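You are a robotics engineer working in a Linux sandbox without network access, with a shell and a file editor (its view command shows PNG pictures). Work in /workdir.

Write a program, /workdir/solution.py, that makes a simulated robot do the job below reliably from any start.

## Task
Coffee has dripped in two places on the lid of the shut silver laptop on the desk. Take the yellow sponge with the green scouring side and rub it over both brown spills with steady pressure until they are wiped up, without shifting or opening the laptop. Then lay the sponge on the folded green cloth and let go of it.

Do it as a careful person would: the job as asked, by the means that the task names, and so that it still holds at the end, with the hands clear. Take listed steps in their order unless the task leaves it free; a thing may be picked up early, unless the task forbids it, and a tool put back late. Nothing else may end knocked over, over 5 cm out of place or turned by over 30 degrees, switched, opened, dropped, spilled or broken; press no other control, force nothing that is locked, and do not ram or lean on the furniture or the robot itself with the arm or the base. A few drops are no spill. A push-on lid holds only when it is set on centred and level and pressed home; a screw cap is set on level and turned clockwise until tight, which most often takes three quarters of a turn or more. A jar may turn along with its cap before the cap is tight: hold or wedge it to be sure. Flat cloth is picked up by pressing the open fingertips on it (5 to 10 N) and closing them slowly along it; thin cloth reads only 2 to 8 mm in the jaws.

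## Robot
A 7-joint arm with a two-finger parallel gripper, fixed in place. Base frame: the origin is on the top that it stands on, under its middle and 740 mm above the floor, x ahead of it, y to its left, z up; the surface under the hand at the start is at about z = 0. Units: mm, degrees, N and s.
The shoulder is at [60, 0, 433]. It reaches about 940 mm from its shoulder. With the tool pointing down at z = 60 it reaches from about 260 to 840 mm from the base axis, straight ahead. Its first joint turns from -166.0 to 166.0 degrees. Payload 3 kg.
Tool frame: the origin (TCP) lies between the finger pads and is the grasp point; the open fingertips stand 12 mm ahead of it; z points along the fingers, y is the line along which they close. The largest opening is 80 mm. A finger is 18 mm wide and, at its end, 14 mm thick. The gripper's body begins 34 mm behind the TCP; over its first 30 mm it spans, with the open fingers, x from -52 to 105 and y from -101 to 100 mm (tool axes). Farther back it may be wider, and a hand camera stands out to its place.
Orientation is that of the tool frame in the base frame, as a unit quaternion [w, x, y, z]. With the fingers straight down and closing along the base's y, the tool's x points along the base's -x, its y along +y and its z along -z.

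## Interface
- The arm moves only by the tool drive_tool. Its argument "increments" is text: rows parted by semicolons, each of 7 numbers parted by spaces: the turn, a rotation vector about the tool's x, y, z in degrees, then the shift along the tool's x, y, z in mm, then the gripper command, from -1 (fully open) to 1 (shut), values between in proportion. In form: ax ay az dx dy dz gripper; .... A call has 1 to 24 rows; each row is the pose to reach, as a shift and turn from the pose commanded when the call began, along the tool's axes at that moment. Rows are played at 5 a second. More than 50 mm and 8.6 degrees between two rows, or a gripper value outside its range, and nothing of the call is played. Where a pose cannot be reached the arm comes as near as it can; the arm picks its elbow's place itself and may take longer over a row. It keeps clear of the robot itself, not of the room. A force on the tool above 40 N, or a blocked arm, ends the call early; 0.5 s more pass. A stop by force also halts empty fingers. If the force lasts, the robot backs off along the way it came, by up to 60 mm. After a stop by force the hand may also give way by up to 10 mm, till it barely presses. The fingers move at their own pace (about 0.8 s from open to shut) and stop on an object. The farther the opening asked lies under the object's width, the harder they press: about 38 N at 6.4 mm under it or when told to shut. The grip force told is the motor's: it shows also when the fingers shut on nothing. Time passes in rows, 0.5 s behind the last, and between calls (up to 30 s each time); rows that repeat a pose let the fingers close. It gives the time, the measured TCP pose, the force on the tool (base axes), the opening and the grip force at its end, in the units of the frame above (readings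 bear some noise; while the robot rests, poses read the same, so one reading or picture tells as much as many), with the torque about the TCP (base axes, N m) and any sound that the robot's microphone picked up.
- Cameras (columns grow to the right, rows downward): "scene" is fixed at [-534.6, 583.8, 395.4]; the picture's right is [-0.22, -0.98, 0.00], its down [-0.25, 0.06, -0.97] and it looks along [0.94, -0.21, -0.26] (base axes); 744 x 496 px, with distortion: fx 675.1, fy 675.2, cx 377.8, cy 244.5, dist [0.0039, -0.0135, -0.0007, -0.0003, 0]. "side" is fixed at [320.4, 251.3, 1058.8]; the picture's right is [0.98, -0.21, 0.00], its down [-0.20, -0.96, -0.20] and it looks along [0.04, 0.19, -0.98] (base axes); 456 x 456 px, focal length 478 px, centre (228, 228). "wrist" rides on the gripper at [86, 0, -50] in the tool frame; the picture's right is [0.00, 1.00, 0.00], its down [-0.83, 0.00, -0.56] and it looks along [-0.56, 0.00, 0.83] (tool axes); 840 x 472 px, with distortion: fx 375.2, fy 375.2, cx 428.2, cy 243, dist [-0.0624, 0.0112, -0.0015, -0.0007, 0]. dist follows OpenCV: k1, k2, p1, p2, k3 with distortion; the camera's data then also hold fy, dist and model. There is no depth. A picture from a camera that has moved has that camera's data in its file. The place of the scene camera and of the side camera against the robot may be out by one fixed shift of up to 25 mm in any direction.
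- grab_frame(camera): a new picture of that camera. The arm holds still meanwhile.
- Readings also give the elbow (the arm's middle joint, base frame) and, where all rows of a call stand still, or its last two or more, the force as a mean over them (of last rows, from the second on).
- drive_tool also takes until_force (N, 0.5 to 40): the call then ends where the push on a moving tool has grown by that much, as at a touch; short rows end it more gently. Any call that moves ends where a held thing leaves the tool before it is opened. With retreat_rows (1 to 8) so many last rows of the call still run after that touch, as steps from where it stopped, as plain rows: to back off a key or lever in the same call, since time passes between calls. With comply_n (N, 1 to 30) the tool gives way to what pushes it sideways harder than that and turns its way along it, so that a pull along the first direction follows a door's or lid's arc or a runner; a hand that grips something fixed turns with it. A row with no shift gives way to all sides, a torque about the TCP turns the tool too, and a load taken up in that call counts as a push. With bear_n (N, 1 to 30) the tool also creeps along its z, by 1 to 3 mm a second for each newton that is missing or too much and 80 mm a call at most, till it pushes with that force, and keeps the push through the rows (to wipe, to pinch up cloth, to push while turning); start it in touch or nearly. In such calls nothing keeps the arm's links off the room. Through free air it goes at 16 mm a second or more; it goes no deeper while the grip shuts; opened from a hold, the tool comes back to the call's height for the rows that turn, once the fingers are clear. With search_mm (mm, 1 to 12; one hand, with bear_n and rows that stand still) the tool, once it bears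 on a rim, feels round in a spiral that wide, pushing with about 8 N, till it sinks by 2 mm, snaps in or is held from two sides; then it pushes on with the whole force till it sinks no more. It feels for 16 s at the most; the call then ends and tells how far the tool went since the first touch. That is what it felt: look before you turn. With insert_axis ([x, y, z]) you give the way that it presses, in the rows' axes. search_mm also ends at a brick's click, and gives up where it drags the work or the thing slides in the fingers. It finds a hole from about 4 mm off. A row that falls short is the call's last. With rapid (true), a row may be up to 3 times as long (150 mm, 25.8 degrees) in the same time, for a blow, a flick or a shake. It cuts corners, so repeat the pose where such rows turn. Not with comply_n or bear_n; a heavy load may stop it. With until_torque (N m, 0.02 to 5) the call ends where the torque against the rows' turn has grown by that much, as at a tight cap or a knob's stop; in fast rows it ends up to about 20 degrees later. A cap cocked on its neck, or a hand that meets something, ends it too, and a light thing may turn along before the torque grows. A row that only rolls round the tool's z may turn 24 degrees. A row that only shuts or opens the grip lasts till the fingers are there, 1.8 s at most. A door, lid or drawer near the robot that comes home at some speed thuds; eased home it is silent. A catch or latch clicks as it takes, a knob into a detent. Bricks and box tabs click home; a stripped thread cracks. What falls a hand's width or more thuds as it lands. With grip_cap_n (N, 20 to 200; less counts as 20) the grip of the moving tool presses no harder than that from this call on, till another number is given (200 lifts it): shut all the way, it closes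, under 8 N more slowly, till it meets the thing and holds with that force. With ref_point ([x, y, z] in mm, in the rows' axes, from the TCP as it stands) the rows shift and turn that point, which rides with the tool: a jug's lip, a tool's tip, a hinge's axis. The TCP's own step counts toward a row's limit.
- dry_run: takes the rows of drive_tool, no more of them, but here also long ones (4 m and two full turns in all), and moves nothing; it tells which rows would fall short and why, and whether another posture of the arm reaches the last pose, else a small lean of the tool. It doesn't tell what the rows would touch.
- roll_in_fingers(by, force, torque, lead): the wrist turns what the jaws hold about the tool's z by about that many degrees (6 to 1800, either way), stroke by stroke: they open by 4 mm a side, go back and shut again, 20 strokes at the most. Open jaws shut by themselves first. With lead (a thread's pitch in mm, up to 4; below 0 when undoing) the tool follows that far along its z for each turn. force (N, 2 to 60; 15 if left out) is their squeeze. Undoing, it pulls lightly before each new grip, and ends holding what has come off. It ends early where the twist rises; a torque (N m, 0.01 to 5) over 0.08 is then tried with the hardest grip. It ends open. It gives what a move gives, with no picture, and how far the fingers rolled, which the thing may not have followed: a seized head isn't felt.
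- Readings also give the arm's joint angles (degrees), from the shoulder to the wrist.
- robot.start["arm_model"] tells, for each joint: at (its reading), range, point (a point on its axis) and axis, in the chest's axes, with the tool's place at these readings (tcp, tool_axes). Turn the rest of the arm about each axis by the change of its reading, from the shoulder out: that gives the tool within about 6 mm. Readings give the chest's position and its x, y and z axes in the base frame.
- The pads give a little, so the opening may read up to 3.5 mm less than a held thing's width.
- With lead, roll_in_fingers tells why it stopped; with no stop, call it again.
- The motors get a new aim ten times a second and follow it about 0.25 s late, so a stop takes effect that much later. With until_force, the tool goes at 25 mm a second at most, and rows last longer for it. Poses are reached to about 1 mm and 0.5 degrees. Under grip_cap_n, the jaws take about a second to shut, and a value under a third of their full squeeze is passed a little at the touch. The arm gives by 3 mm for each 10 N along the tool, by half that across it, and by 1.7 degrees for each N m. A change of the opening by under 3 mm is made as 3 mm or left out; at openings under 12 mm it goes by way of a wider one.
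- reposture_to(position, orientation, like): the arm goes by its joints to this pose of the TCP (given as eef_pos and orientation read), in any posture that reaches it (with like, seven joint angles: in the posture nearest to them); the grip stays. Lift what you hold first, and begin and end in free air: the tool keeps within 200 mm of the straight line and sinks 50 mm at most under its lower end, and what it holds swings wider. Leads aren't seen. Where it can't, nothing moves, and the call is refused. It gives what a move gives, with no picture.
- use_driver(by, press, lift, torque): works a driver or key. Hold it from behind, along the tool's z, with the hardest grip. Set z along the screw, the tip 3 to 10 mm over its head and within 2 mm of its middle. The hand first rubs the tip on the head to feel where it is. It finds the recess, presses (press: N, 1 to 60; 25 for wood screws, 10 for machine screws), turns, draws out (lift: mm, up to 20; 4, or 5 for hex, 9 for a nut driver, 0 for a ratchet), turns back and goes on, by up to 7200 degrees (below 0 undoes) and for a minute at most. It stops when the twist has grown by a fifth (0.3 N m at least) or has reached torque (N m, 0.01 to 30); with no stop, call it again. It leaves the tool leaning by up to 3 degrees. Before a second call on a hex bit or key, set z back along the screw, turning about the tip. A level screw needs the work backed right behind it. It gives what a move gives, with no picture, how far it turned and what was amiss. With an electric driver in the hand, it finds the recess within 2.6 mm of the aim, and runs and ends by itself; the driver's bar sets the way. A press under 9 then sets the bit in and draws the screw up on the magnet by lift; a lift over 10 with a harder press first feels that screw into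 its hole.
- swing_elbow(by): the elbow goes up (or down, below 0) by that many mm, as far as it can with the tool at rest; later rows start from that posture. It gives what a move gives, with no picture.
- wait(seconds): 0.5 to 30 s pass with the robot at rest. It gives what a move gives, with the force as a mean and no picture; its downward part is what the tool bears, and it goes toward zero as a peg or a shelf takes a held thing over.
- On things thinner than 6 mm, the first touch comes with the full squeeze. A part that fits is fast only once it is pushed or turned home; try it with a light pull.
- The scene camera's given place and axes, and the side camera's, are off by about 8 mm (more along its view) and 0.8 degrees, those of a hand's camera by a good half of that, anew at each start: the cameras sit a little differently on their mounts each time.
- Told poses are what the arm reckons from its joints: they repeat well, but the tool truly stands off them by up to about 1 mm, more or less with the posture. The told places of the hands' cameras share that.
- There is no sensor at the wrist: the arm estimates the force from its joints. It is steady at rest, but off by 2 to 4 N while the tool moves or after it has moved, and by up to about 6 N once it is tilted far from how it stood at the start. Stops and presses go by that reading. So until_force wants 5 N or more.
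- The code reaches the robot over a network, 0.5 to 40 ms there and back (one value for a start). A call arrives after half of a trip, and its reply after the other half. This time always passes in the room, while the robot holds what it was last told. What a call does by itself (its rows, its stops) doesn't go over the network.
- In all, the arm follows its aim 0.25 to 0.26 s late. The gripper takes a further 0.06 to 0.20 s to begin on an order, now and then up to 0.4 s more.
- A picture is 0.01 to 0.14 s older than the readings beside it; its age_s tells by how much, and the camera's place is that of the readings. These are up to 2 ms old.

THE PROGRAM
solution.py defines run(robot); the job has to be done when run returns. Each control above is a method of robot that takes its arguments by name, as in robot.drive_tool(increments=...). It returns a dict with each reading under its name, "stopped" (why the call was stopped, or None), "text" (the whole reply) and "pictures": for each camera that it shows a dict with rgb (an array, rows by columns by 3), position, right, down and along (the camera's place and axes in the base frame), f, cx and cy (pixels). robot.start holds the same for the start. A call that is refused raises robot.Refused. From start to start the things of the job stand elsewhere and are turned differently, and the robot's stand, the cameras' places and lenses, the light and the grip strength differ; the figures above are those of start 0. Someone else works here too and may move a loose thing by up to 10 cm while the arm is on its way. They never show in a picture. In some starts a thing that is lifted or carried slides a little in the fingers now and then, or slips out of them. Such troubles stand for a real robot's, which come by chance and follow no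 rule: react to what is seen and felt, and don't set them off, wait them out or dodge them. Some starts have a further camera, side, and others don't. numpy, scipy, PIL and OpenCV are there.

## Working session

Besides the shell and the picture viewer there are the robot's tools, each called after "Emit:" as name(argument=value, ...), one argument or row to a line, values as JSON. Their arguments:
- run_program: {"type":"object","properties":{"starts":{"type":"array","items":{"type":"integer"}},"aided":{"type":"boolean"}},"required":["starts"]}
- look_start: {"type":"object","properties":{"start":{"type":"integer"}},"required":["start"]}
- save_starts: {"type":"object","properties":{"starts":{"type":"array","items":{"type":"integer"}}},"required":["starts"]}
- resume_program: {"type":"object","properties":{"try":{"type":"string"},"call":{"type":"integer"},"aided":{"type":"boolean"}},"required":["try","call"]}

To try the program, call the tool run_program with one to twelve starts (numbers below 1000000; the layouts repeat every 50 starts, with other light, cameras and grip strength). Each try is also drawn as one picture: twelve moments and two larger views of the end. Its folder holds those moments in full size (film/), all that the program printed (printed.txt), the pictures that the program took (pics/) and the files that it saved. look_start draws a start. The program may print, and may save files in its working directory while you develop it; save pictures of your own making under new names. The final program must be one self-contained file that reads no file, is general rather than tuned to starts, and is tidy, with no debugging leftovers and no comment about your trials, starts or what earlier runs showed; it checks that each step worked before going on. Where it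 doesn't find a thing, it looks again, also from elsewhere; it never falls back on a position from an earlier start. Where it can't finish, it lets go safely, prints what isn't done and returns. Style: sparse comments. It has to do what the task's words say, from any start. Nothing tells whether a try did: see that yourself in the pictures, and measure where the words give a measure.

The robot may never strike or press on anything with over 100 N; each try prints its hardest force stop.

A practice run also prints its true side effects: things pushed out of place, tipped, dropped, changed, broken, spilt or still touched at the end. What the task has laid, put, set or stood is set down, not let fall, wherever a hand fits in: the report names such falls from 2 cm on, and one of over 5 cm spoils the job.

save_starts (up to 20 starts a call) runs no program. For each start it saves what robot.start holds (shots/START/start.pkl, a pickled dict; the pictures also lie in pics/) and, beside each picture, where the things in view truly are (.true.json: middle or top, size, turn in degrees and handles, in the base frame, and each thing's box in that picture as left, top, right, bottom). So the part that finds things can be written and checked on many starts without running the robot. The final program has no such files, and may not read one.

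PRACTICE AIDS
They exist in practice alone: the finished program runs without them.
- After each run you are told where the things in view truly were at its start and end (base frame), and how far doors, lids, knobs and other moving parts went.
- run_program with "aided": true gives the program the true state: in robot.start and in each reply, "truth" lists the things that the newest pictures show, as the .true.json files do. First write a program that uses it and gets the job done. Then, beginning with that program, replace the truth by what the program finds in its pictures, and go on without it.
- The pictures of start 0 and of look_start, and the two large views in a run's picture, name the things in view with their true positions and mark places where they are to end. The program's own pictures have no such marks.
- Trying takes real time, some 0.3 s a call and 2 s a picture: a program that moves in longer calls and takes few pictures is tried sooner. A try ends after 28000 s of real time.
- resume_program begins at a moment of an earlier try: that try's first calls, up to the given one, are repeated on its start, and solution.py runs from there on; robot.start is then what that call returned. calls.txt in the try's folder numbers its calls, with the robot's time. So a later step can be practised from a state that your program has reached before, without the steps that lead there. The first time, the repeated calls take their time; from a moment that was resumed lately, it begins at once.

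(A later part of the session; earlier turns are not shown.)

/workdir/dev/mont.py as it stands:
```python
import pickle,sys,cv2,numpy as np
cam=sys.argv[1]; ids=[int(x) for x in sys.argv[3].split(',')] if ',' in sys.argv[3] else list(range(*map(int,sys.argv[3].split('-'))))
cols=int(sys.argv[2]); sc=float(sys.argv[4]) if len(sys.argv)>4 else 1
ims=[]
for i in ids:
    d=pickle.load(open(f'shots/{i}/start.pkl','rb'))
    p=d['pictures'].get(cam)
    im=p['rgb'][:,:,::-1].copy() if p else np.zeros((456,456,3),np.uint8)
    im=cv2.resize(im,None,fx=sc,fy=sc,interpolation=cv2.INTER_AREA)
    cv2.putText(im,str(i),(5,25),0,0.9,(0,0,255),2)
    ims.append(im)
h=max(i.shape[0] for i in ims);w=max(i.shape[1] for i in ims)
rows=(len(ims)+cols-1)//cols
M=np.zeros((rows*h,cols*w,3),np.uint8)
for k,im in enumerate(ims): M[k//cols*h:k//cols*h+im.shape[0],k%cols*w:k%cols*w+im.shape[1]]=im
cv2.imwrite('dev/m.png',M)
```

View /workdir/dev/m_side.png

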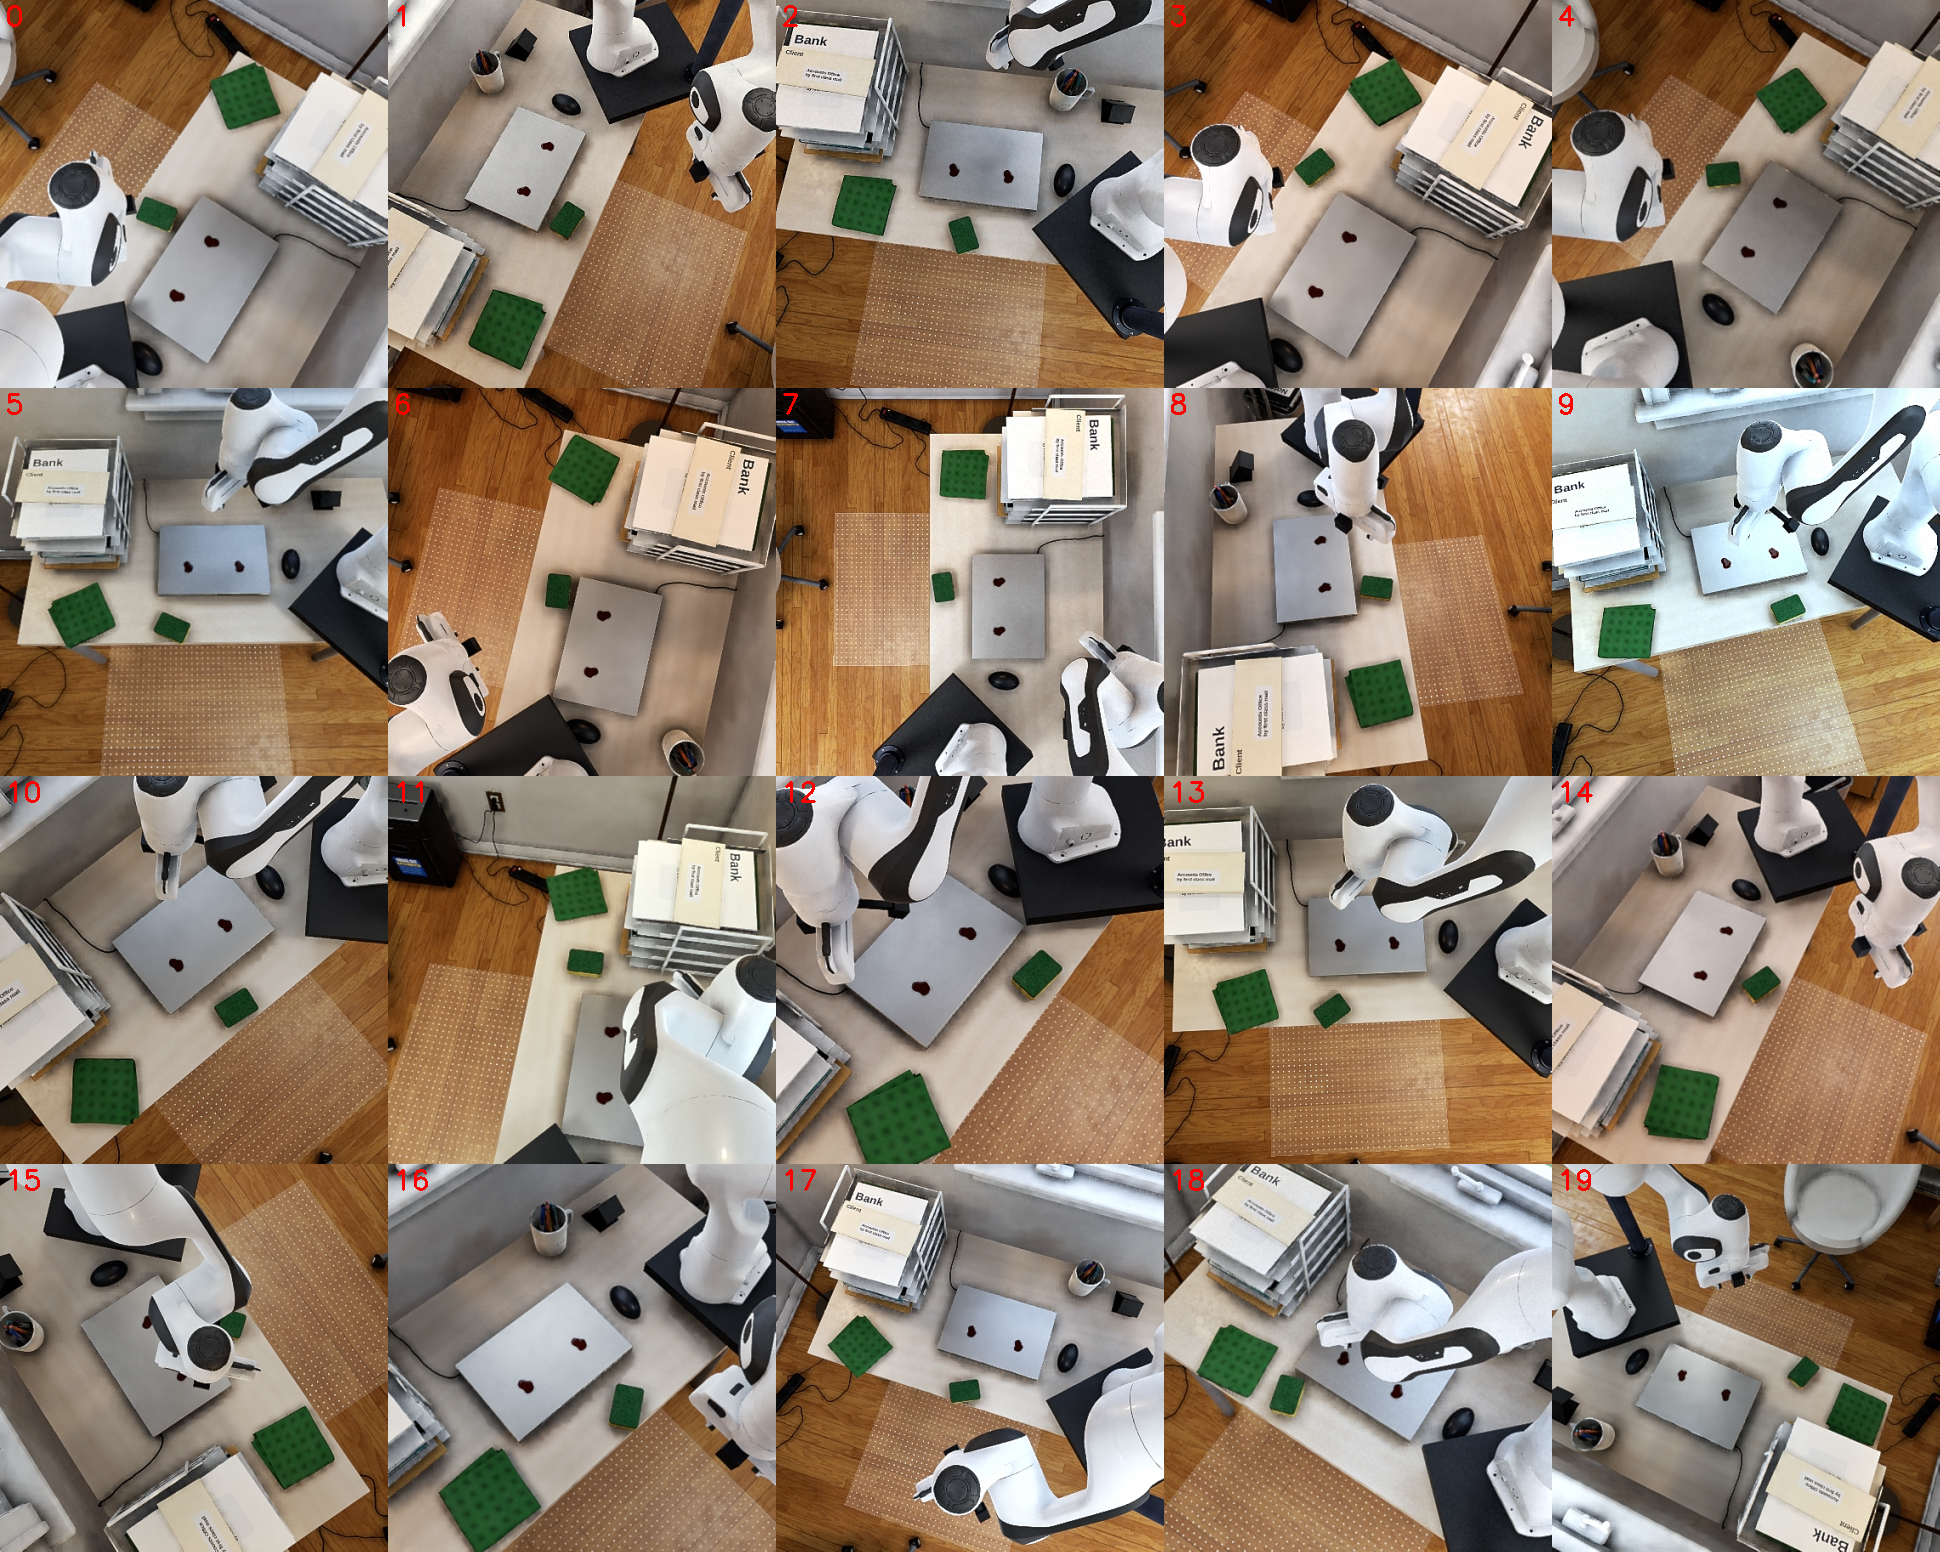

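View /workdir/dev/m_wrist.png

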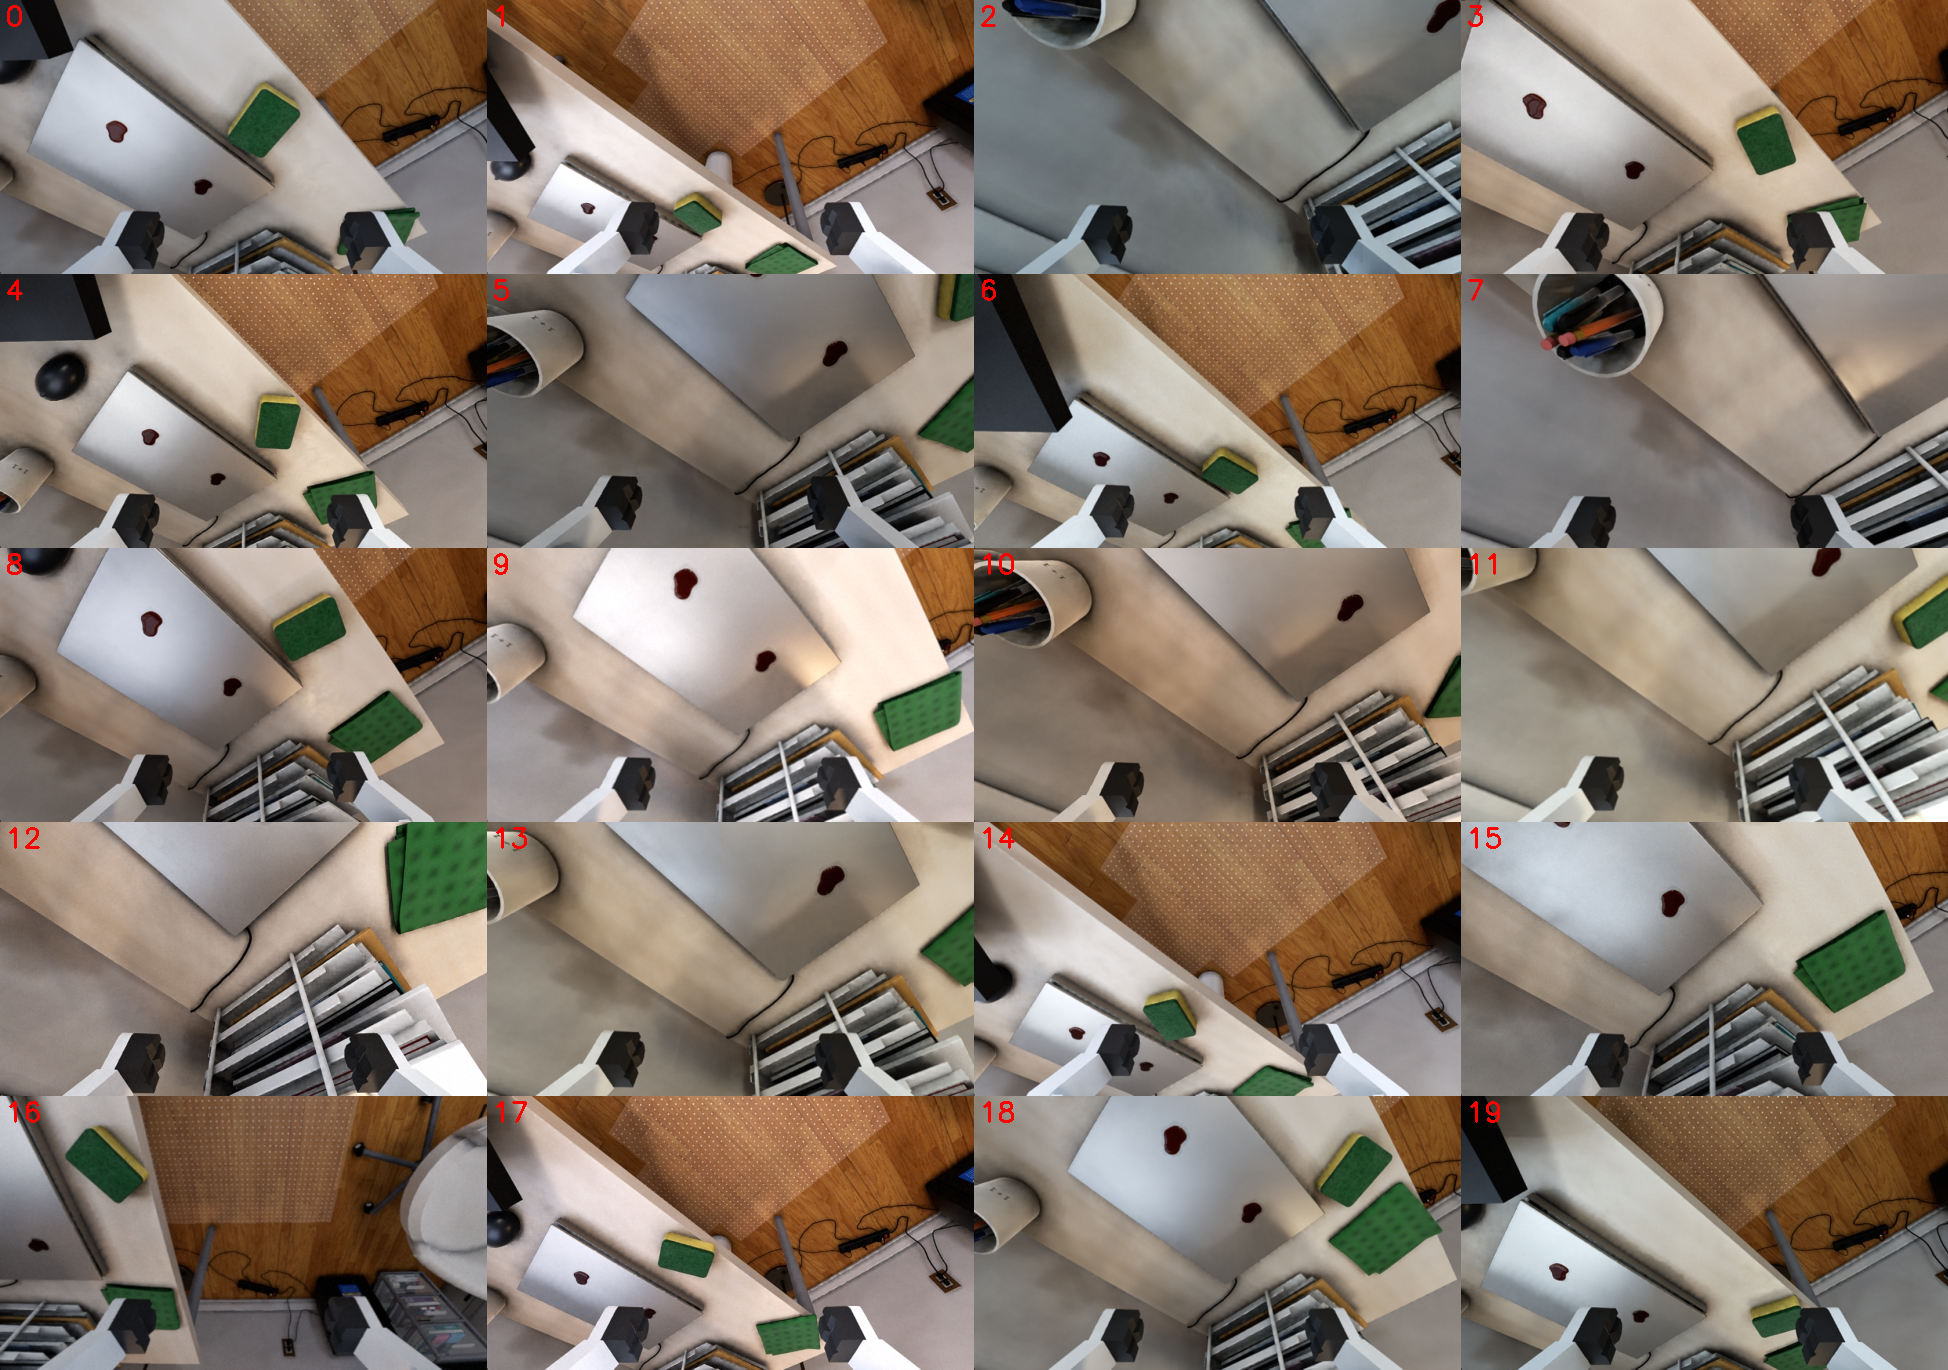

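View /workdir/dev/m_scene.png

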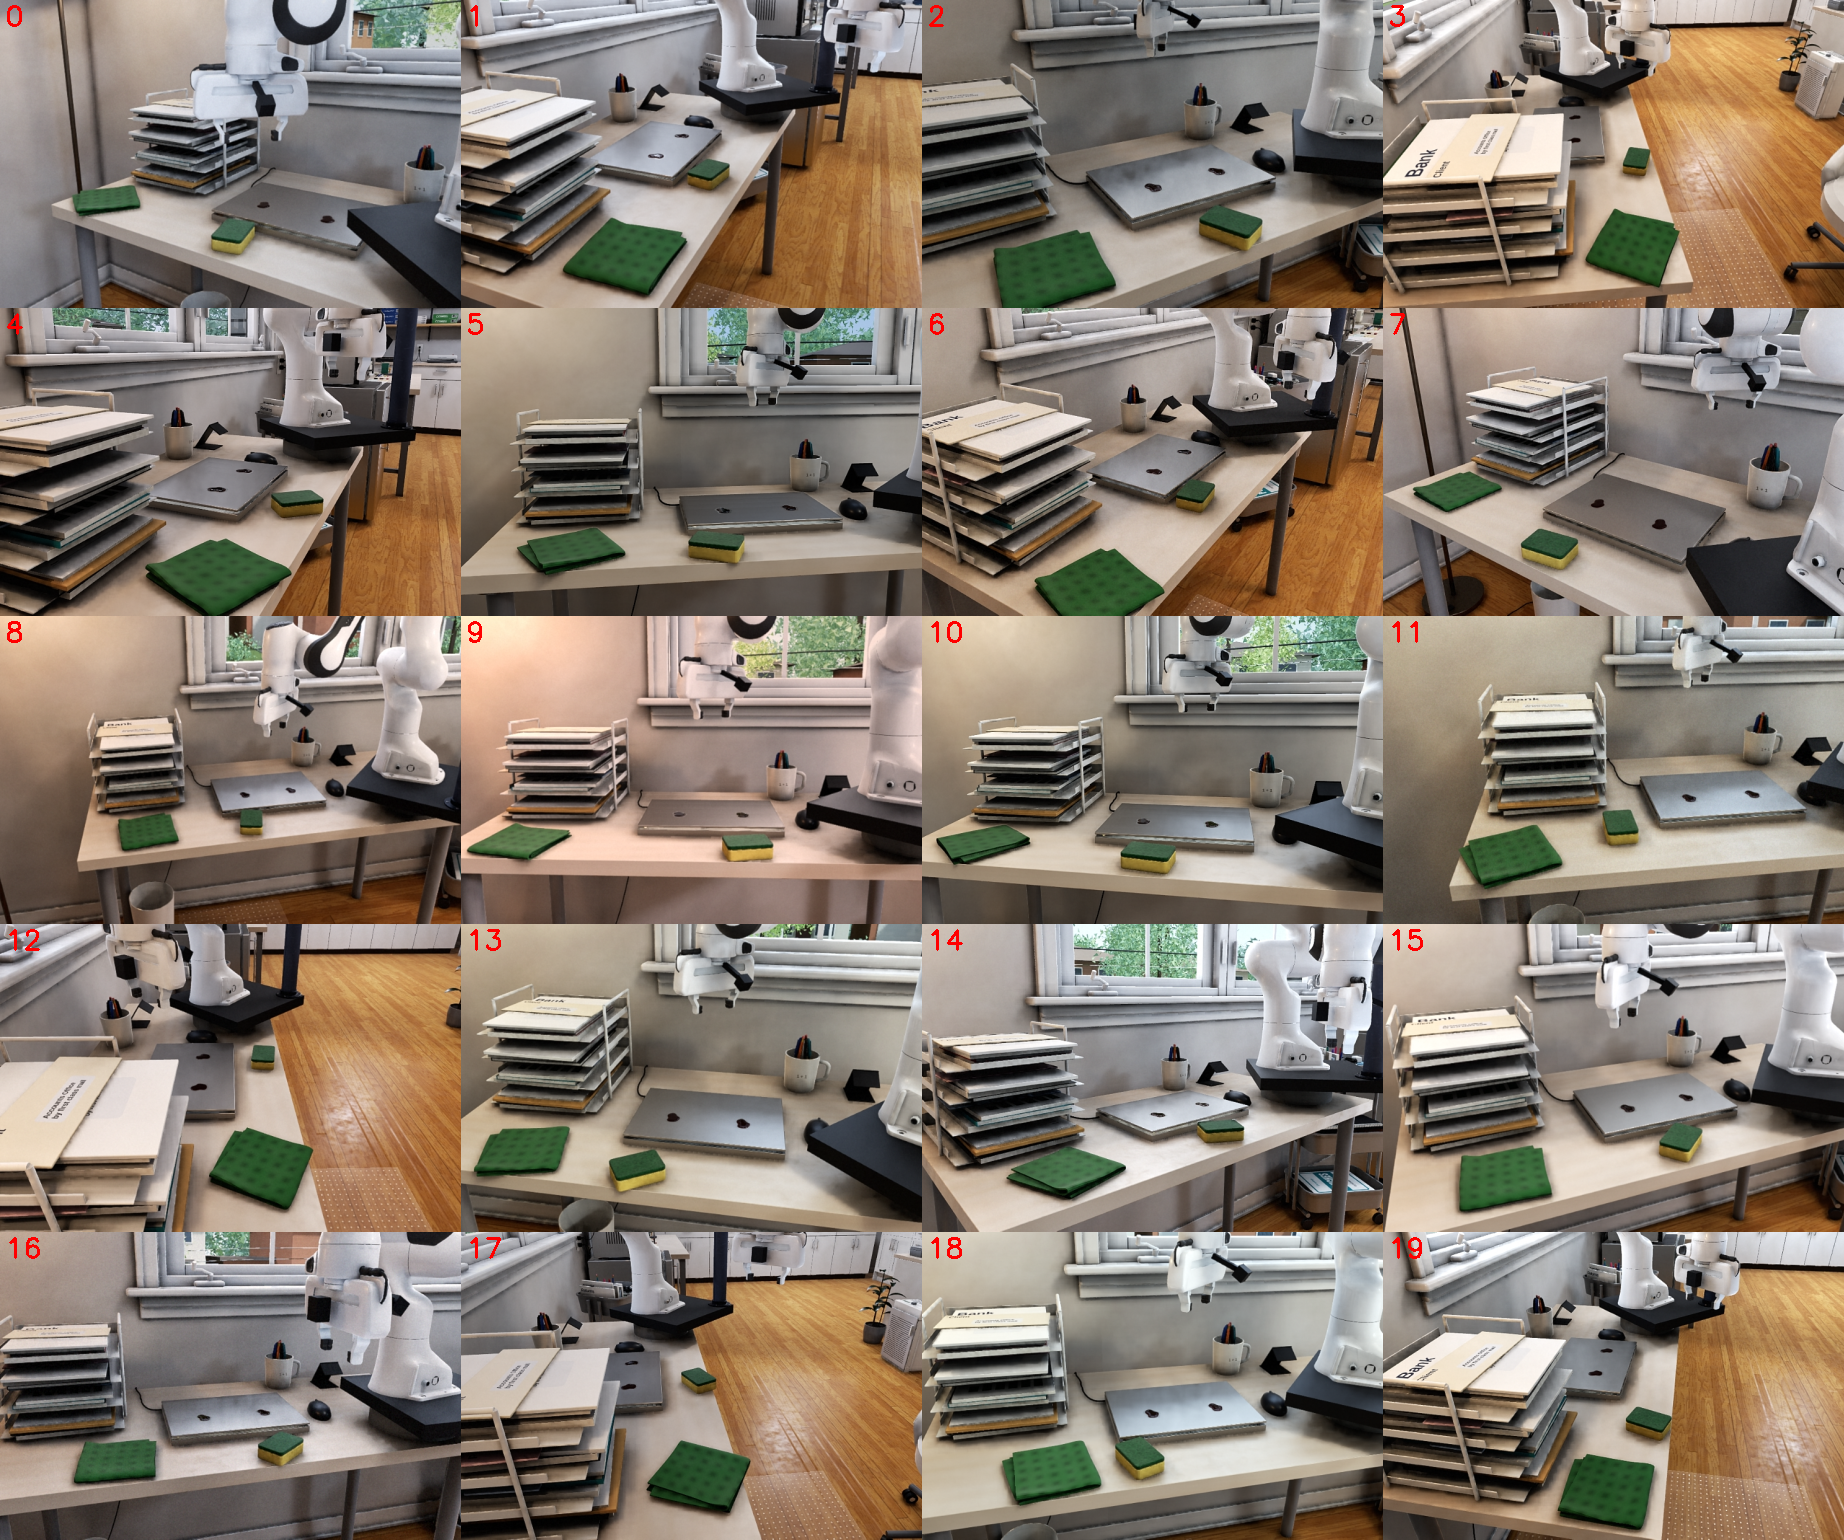

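```bash
cd /workdir; python3 dev/mont.py side 5 20-40 0.85; cp dev/m.png dev/m_side.png
python3 - <<'E'
import json,pickle,glob,numpy as np
for i in range(40):
    d=pickle.load(open(f'shots/{i}/start.pkl','rb'))
    T={}
    for f in glob.glob(f'shots/{i}/pics/*.true.json'):
        for t in json.load(open(f))['things']: T[t['name']]=t
    s=np.array(T['sponge']['centre']);c=np.array(T['folded cleaning cloth']['centre'])
    L=T.get('laptop')
    ax=np.array(d['arm_model']['point'][0][:2])
    print(i,'hand',d['eef_pos'],'sp',s[:2],'r=%.0f'%np.linalg.norm(s[:2]-ax),'cl',c[:2],'r=%.0f'%np.linalg.norm(c[:2]-ax),'lap',L and (L['centre'][:2],L['yaw']),ax,d['chest position'], {k:v['rgb'].shape[:2] for k,v in d['pictures'].items()}.values())
E
```

```text
0 hand [185.4, 393.9, 245.3] sp [259. 411.] r=457 cl [561. 692.] r=854 lap ([348.0, 232.0], -135.0) [60.  0.] [0.1, -0.2, 433.2] dict_values([(496, 744), (472, 840), (456, 456)])
1 hand [48.5, 524.2, 267.2] sp [365. 437.] r=533 cl [610. 648.] r=850 lap None [60.  0.] [0.2, -0.1, 432.9] dict_values([(496, 744), (472, 840), (456, 456)])
2 hand [484.9, 6.7, 268.6] sp [249. 368.] r=414 cl [504. 541.] r=700 lap ([383.0, 197.0], -135.0) [60.  0.] [0.1, 0.1, 433.1] dict_values([(496, 744), (472, 840), (456, 456)])
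3 hand [229.6, 425.4, 240.7] sp [337. 518.] r=587 cl [575. 691.] r=862 lap ([348.0, 232.0], -135.0) [60.  0.] [-0.0, 0.1, 433.0] dict_values([(496, 744), (472, 840), (456, 456)])
4 hand [176.9, 372.1, 278.7] sp [315. 424.] r=495 cl [558. 610.] r=787 lap ([419.0, 232.0], -135.0) [60.  0.] [-0.2, 0.0, 433.0] dict_values([(496, 744), (472, 840), (456, 456)])
5 hand [436.1, 163.1, 278.8] sp [351. 480.] r=561 cl [577. 643.] r=825 lap ([419.0, 232.0], -135.0) [60.  0.] [-0.1, -0.0, 433.0] dict_values([(496, 744), (472, 840), (456, 456)])
6 hand [70.5, 417.7, 253.0] sp [310. 436.] r=503 cl [563. 693.] r=856 lap ([348.0, 232.0], -135.0) [60.  0.] [-0.1, 0.1, 433.0] dict_values([(496, 744), (472, 840), (456, 456)])
7 hand [485.2, -11.9, 242.9] sp [311. 429.] r=497 cl [631. 651.] r=866 lap ([419.0, 232.0], -135.0) [60.  0.] [0.0, 0.0, 433.3] dict_values([(496, 744), (472, 840), (456, 456)])
8 hand [333.4, 338.9, 286.8] sp [354. 434.] r=524 cl [593. 624.] r=821 lap ([419.0, 232.0], -135.0) [60.  0.] [-0.1, -0.2, 433.2] dict_values([(496, 744), (472, 840), (456, 456)])
9 hand [381.4, 264.5, 284.1] sp [208. 337.] r=368 cl [590. 653.] r=841 lap ([419.0, 232.0], -135.0) [60.  0.] [-0.1, 0.1, 432.7] dict_values([(496, 744), (472, 840), (456, 456)])
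10 hand [466.5, 133.2, 290.7] sp [293. 404.] r=466 cl [596. 640.] r=835 lap ([419.0, 232.0], -135.0) [60.  0.] [0.0, -0.0, 433.0] dict_values([(496, 744), (472, 840), (456, 456)])
11 hand [456.0, 166.2, 281.8] sp [444. 505.] r=634 cl [561. 707.] r=867 lap ([348.0, 232.0], -135.0) [60.  0.] [0.0, 0.2, 433.1] dict_values([(496, 744), (472, 840), (456, 456)])
12 hand [476.8, 293.2, 277.0] sp [135. 310.] r=319 cl [454. 574.] r=696 lap ([348.0, 232.0], -135.0) [60.  0.] [-0.0, -0.0, 433.0] dict_values([(496, 744), (472, 840), (456, 456)])
13 hand [468.5, 187.4, 270.2] sp [339. 467.] r=544 cl [548. 622.] r=791 lap ([419.0, 232.0], -135.0) [60.  0.] [0.1, 0.0, 433.0] dict_values([(496, 744), (472, 840), (456, 456)])
14 hand [47.1, 515.2, 234.9] sp [265. 424.] r=471 cl [559. 655.] r=823 lap None [60.  0.] [0.2, 0.0, 433.0] dict_values([(496, 744), (472, 840), (456, 456)])
15 hand [407.8, 327.0, 265.9] sp [266. 355.] r=410 cl [546. 583.] r=759 lap ([383.0, 197.0], -135.0) [60.  0.] [0.0, -0.0, 433.1] dict_values([(496, 744), (472, 840), (456, 456)])
16 hand [393.9, 286.1, 286.8] sp [402.  84.] r=352 cl [750.  33.] r=691 lap None [60.  0.] [-0.1, 0.0, 432.7] dict_values([(496, 744), (472, 840), (456, 456)])
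17 hand [110.9, 511.1, 286.1] sp [288. 420.] r=478 cl [588. 662.] r=847 lap None [60.  0.] [0.0, 0.1, 432.9] dict_values([(496, 744), (472, 840), (456, 456)])
18 hand [339.5, 300.3, 295.5] sp [351. 501.] r=579 cl [479. 618.] r=747 lap ([383.0, 267.0], -135.0) [60.  0.] [0.1, -0.2, 432.9] dict_values([(496, 744), (472, 840), (456, 456)])
19 hand [147.7, 409.6, 231.9] sp [435. 543.] r=660 cl [626. 650.] r=862 lap ([383.0, 197.0], -135.0) [60.  0.] [0.0, 0.0, 433.0] dict_values([(496, 744), (472, 840), (456, 456)])
20 hand [218.0, 508.0, 243.7] sp [279. 442.] r=493 cl [485. 615.] r=748 lap ([383.0, 267.0], -135.0) [60.  0.] [-0.1, 0.1, 433.0] dict_values([(496, 744), (472, 840), (456, 456)])
21 hand [497.0, 200.8, 284.6] sp [242. 366.] r=409 cl [579. 639.] r=823 lap ([383.0, 197.0], -135.0) [60.  0.] [0.1, 0.1, 432.8] dict_values([(496, 744), (472, 840), (456, 456)])
22 hand [49.7, 420.2, 293.2] sp [214. 337.] r=371 cl [526. 593.] r=754 lap None [60.  0.] [-0.1, -0.0, 432.9] dict_values([(496, 744), (472, 840), (456, 456)])
23 hand [25.5, 405.4, 282.1] sp [266. 455.] r=499 cl [506. 627.] r=769 lap None [60.  0.] [0.1, -0.1, 433.0] dict_values([(496, 744), (472, 840), (456, 456)])
24 hand [412.5, 371.2, 281.7] sp [301. 475.] r=533 cl [506. 637.] r=778 lap ([383.0, 267.0], -135.0) [60.  0.] [0.2, -0.0, 433.1] dict_values([(496, 744), (472, 840), (456, 456)])
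25 hand [243.7, 366.0, 292.0] sp [298. 426.] r=488 cl [505. 562.] r=717 lap ([419.0, 232.0], -135.0) [60.  0.] [-0.1, -0.0, 433.1] dict_values([(496, 744), (472, 840), (456, 456)])
26 hand [291.0, 335.8, 306.7] sp [341. 516.] r=588 cl [563. 677.] r=843 lap ([348.0, 232.0], -135.0) [60.  0.] [-0.2, 0.1, 433.1] dict_values([(496, 744), (472, 840), (456, 456)])
27 hand [477.4, 124.8, 264.3] sp [239. 445.] r=480 cl [515. 635.] r=781 lap ([383.0, 267.0], -135.0) [60.  0.] [-0.1, -0.0, 433.0] dict_values([(496, 744), (472, 840), (456, 456)])
28 hand [80.1, 434.9, 257.9] sp [342. 447.] r=529 cl [544. 599.] r=770 lap None [60.  0.] [0.1, 0.2, 433.0] dict_values([(496, 744), (472, 840), (456, 456)])
29 hand [123.2, 470.6, 290.4] sp [356. 477.] r=561 cl [598. 656.] r=848 lap None [60.  0.] [0.1, 0.1, 433.0] dict_values([(496, 744), (472, 840), (456, 456)])
30 hand [339.1, 263.9, 270.4] sp [337. 468.] r=544 cl [520. 550.] r=717 lap ([419.0, 232.0], -135.0) [60.  0.] [-0.1, -0.1, 433.1] dict_values([(496, 744), (472, 840), (456, 456)])
31 hand [207.5, 445.9, 221.9] sp [231. 317.] r=360 cl [590. 610.] r=808 lap ([383.0, 197.0], -135.0) [60.  0.] [-0.0, 0.0, 433.1] dict_values([(496, 744), (472, 840), (456, 456)])
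32 hand [506.8, 237.0, 247.5] sp [240. 371.] r=412 cl [540. 573.] r=747 lap ([383.0, 197.0], -135.0) [60.  0.] [-0.1, 0.0, 433.0] dict_values([(496, 744), (472, 840), (456, 456)])
33 hand [481.3, 285.3, 272.1] sp [316. 424.] r=495 cl [551. 614.] r=786 lap ([419.0, 232.0], -135.0) [60.  0.] [-0.1, 0.1, 433.0] dict_values([(496, 744), (472, 840), (456, 456)])
34 hand [172.9, 377.1, 315.0] sp [358. 444.] r=535 cl [570. 601.] r=788 lap ([419.0, 232.0], -135.0) [60.  0.] [-0.1, 0.0, 433.1] dict_values([(496, 744), (472, 840), (456, 456)])
35 hand [24.0, 464.8, 220.6] sp [271. 361.] r=418 cl [521. 582.] r=742 lap None [60.  0.] [-0.0, -0.0, 432.9] dict_values([(496, 744), (472, 840), (456, 456)])
36 hand [471.6, -111.5, 261.0] sp [396.  82.] r=346 cl [921.  40.] r=862 lap ([460.0, -132.0], 180.0) [60.  0.] [-0.0, 0.1, 433.1] dict_values([(496, 744), (472, 840), (456, 456)])
37 hand [431.6, 319.8, 225.8] sp [261. 442.] r=486 cl [475. 574.] r=708 lap ([348.0, 232.0], -135.0) [60.  0.] [-0.0, -0.1, 432.9] dict_values([(496, 744), (472, 840), (456, 456)])
38 hand [2.4, 482.3, 249.1] sp [232. 393.] r=429 cl [494. 616.] r=754 lap None [60.  0.] [0.0, -0.2, 433.0] dict_values([(496, 744), (472, 840), (456, 456)])
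39 hand [76.2, 547.7, 269.6] sp [322. 404.] r=482 cl [527. 595.] r=756 lap None [60.  0.] [0.1, -0.1, 432.9] dict_values([(496, 744), (472, 840), (456, 456)])
```

View /workdir/dev/m_side.png

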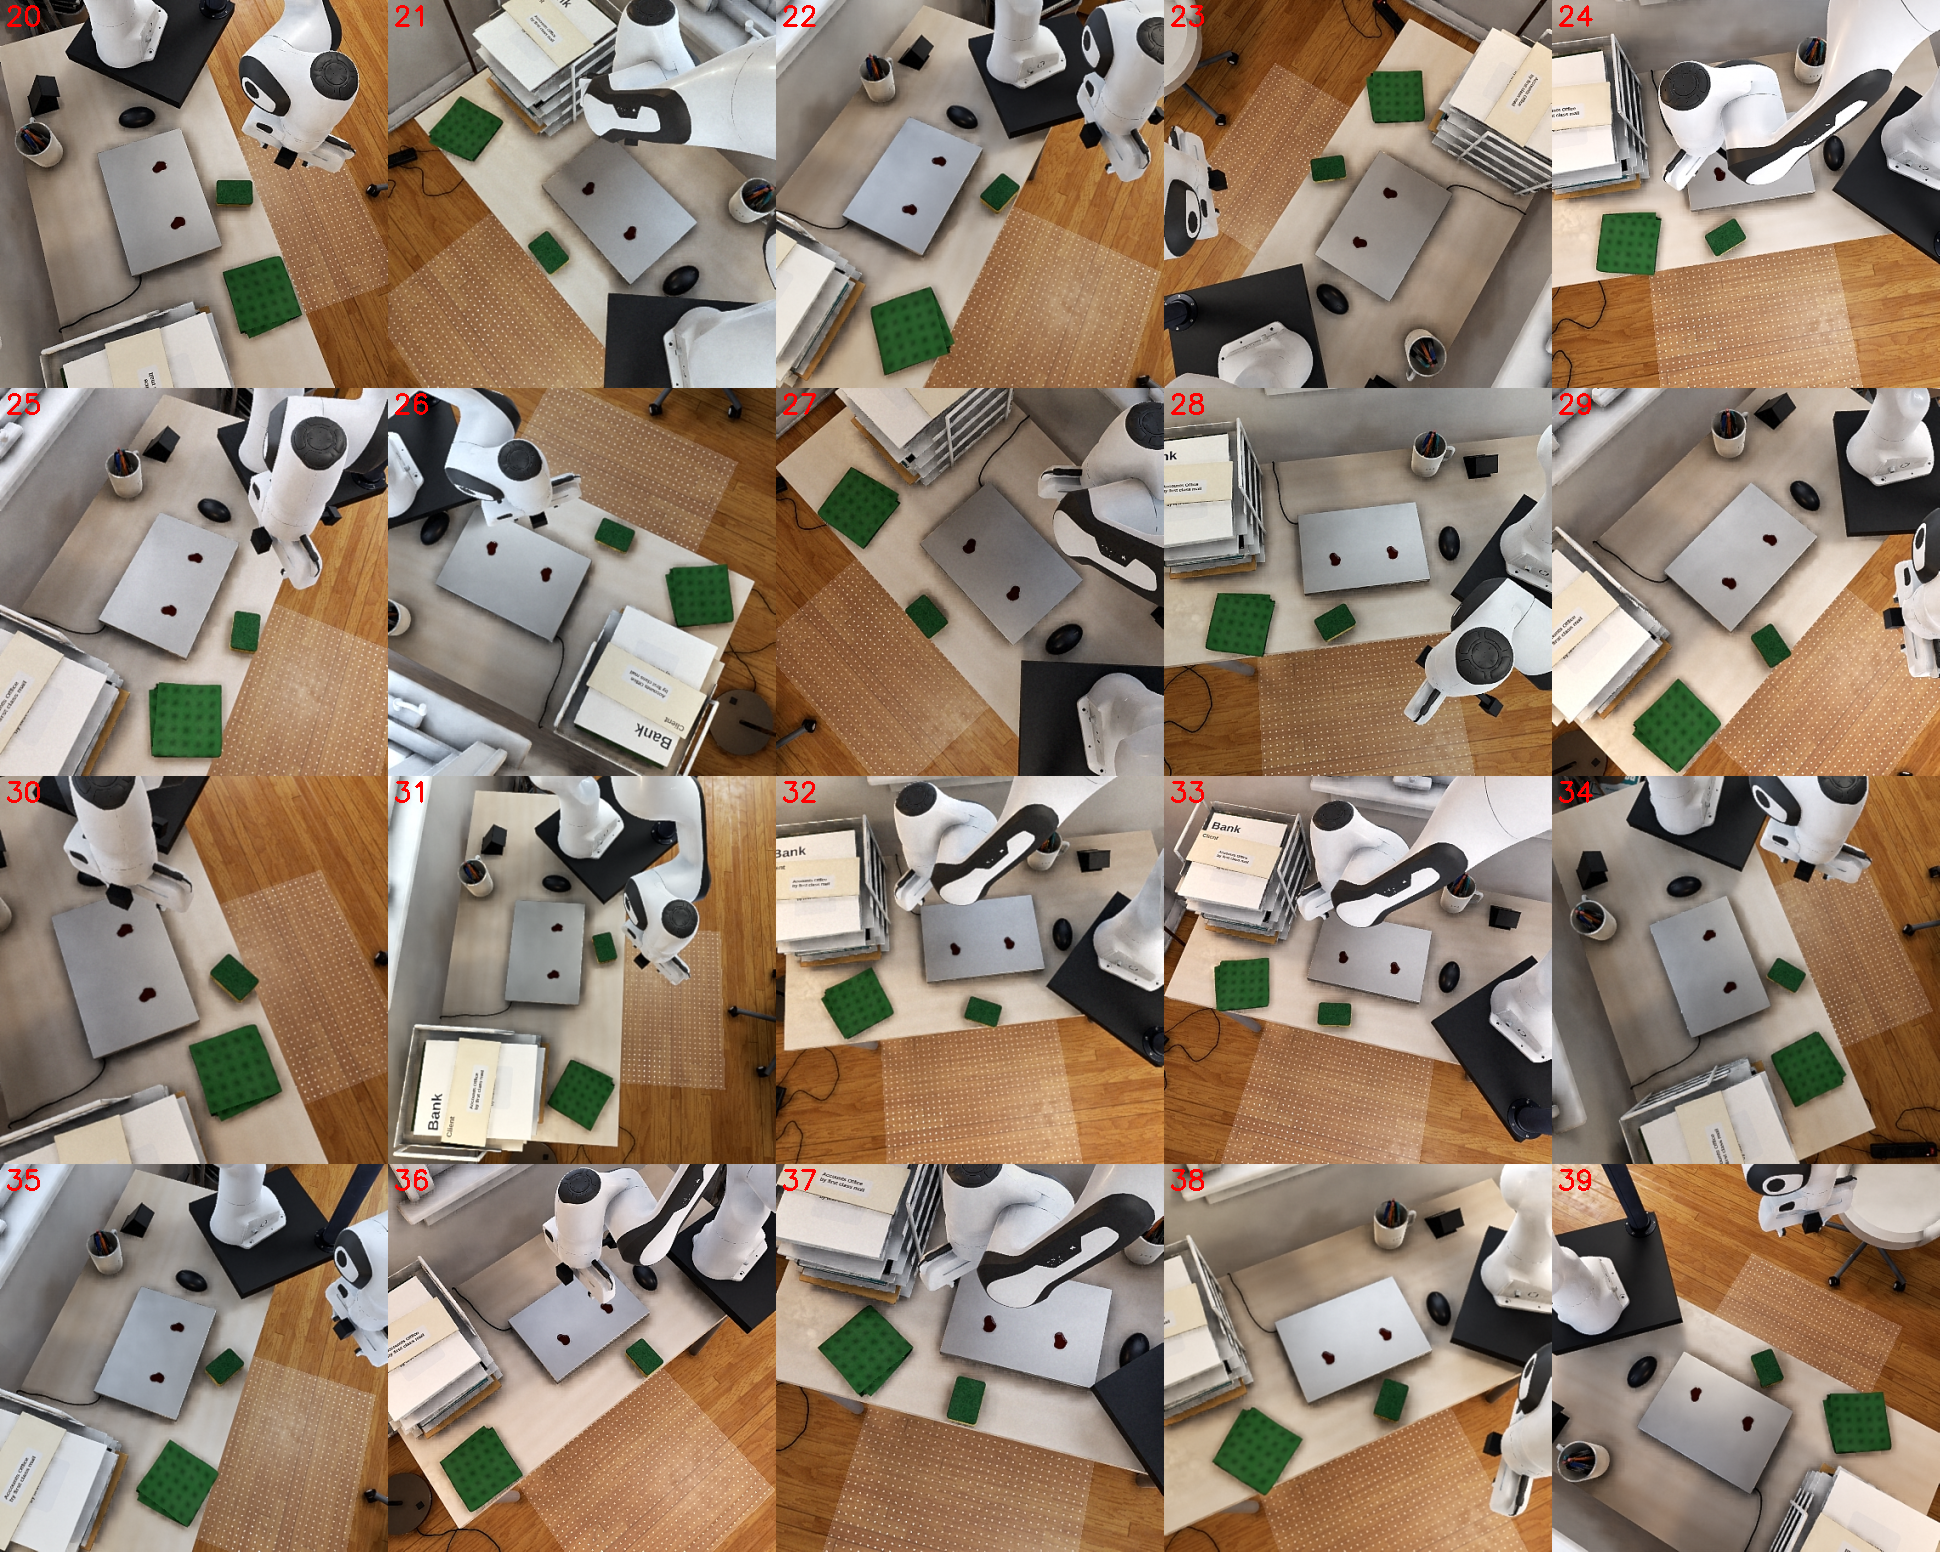

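```bash
cd /workdir; cat > dev/base.py <<'E'
import numpy as np, cv2, pickle
from scipy.spatial.transform import Rotation as Rot

def yawR(deg):
    a=np.radians(deg); x=np.array([np.cos(a),np.sin(a),0]); z=np.array([0,0,-1.])
    return np.column_stack([x,np.cross(z,x),z])

class Arm:
    def __init__(s,robot):
        s.r=robot; s.last=robot.start; s.grip=-1.; s.n=0
    @property
    def p(s): return np.array(s.last['eef_pos'],float)
    @property
    def R(s):
        w,x,y,z=s.last['orientation']; return Rot.from_quat([x,y,z,w]).as_matrix()
    def rows(s,poses,**kw):
        p0,R0=s.p,s.R
        txt=';'.join(' '.join('%.2f'%v for v in [*Rot.from_matrix(R0.T@R).as_rotvec(degrees=True),*(R0.T@(p-p0)),s.grip]) for p,R in poses)
        s.last=s.r.drive_tool(increments=txt,**kw)
        l=s.last
        print('  t=%.1f'%l['clock'],l['eef_pos'],'F',l['ft_force'],'M',l['moment'],'w',l['width'],l['grasp_force'],'q',l['joint angles'],l['stopped'])
        return l
    def move(s,p,R=None,step=35,turn=7,**kw):
        R=s.R if R is None else R; p=np.array(p,float)
        p0,R0=s.p,s.R
        rv=Rot.from_matrix(R0.T@R).as_rotvec()
        n=int(max(1,np.ceil(np.linalg.norm(p-p0)/step),np.ceil(np.degrees(np.linalg.norm(rv))/turn)))
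        P=[(p0+(p-p0)*k/n,R0@Rot.from_rotvec(rv*k/n).as_matrix()) for k in range(1,n+1)]+[(p,R)]
        for i in range(0,len(P),24):
            l=s.rows(P[i:i+24],**kw)
            if l['stopped']: break
        return l
    def setgrip(s,w,**kw):
        s.grip=1-w/40
        return s.rows([(s.p,s.R)]*3,**kw)
    def pic(s,cam='wrist'):
        r=s.r.grab_frame(camera=cam); s.n+=1
        pickle.dump(dict(r,pose=(s.p,s.R)),open('f%02d_%s.pkl'%(s.n,cam),'wb'))
        return r
E
cat dev/base.py > solution.py; cat >> solution.py <<'E'
def run(robot):
    A=Arm(robot)
    T={t['name']:t for t in robot.start['truth']}
    sp=T['sponge']; c=np.array(sp['centre']); K=np.array(sp['corners'])[:,:2]
    e=[K[1]-K[0],K[2]-K[1]]; e=max(e,key=np.linalg.norm); yaw=np.degrees(np.arctan2(e[1],e[0]))
    az=np.degrees(np.arctan2(c[1],c[0]-60))+180
    yaw=az+(yaw-az+90)%180-90
    R=yawR(yaw); print(yaw,az)
    lap=np.array(T['laptop']['centre'])
    A.move([lap[0]+60,lap[1]+120,300],yawR(225)); r=A.pic(); print(r.keys(), r['text'])
    A.move([c[0],c[1],150],R); A.pic()
    A.move([c[0],c[1],70],R); A.pic()
    l=A.move([c[0],c[1],26],R,until_force=8); print(l['text'], list(l['pictures'])); A.pic()
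    for w in (64,58,52,46):
        A.setgrip(w)
    A.pic(); A.pic('scene')
    A.move([c[0],c[1],80],R); r=A.pic(); print(r['truth'][0]); A.pic('scene')
    u=np.array([.7071,.7071,0]); v=np.array([-.7071,.7071,0])
    s=lap+80*u+30*v
    A.move([s[0],s[1],80],R); A.pic()
    for z in (60,56,54,52,50,48,46,44):
        l=A.move([s[0],s[1],z],R)
        if l['ft_force'][2]>12: break
    r=A.pic(); print(r['truth'][0]); A.pic('scene')
    A.move([s[0],s[1],120],R); r=A.pic(); print(r['truth'][0])
E
```

```text
(no output)
```

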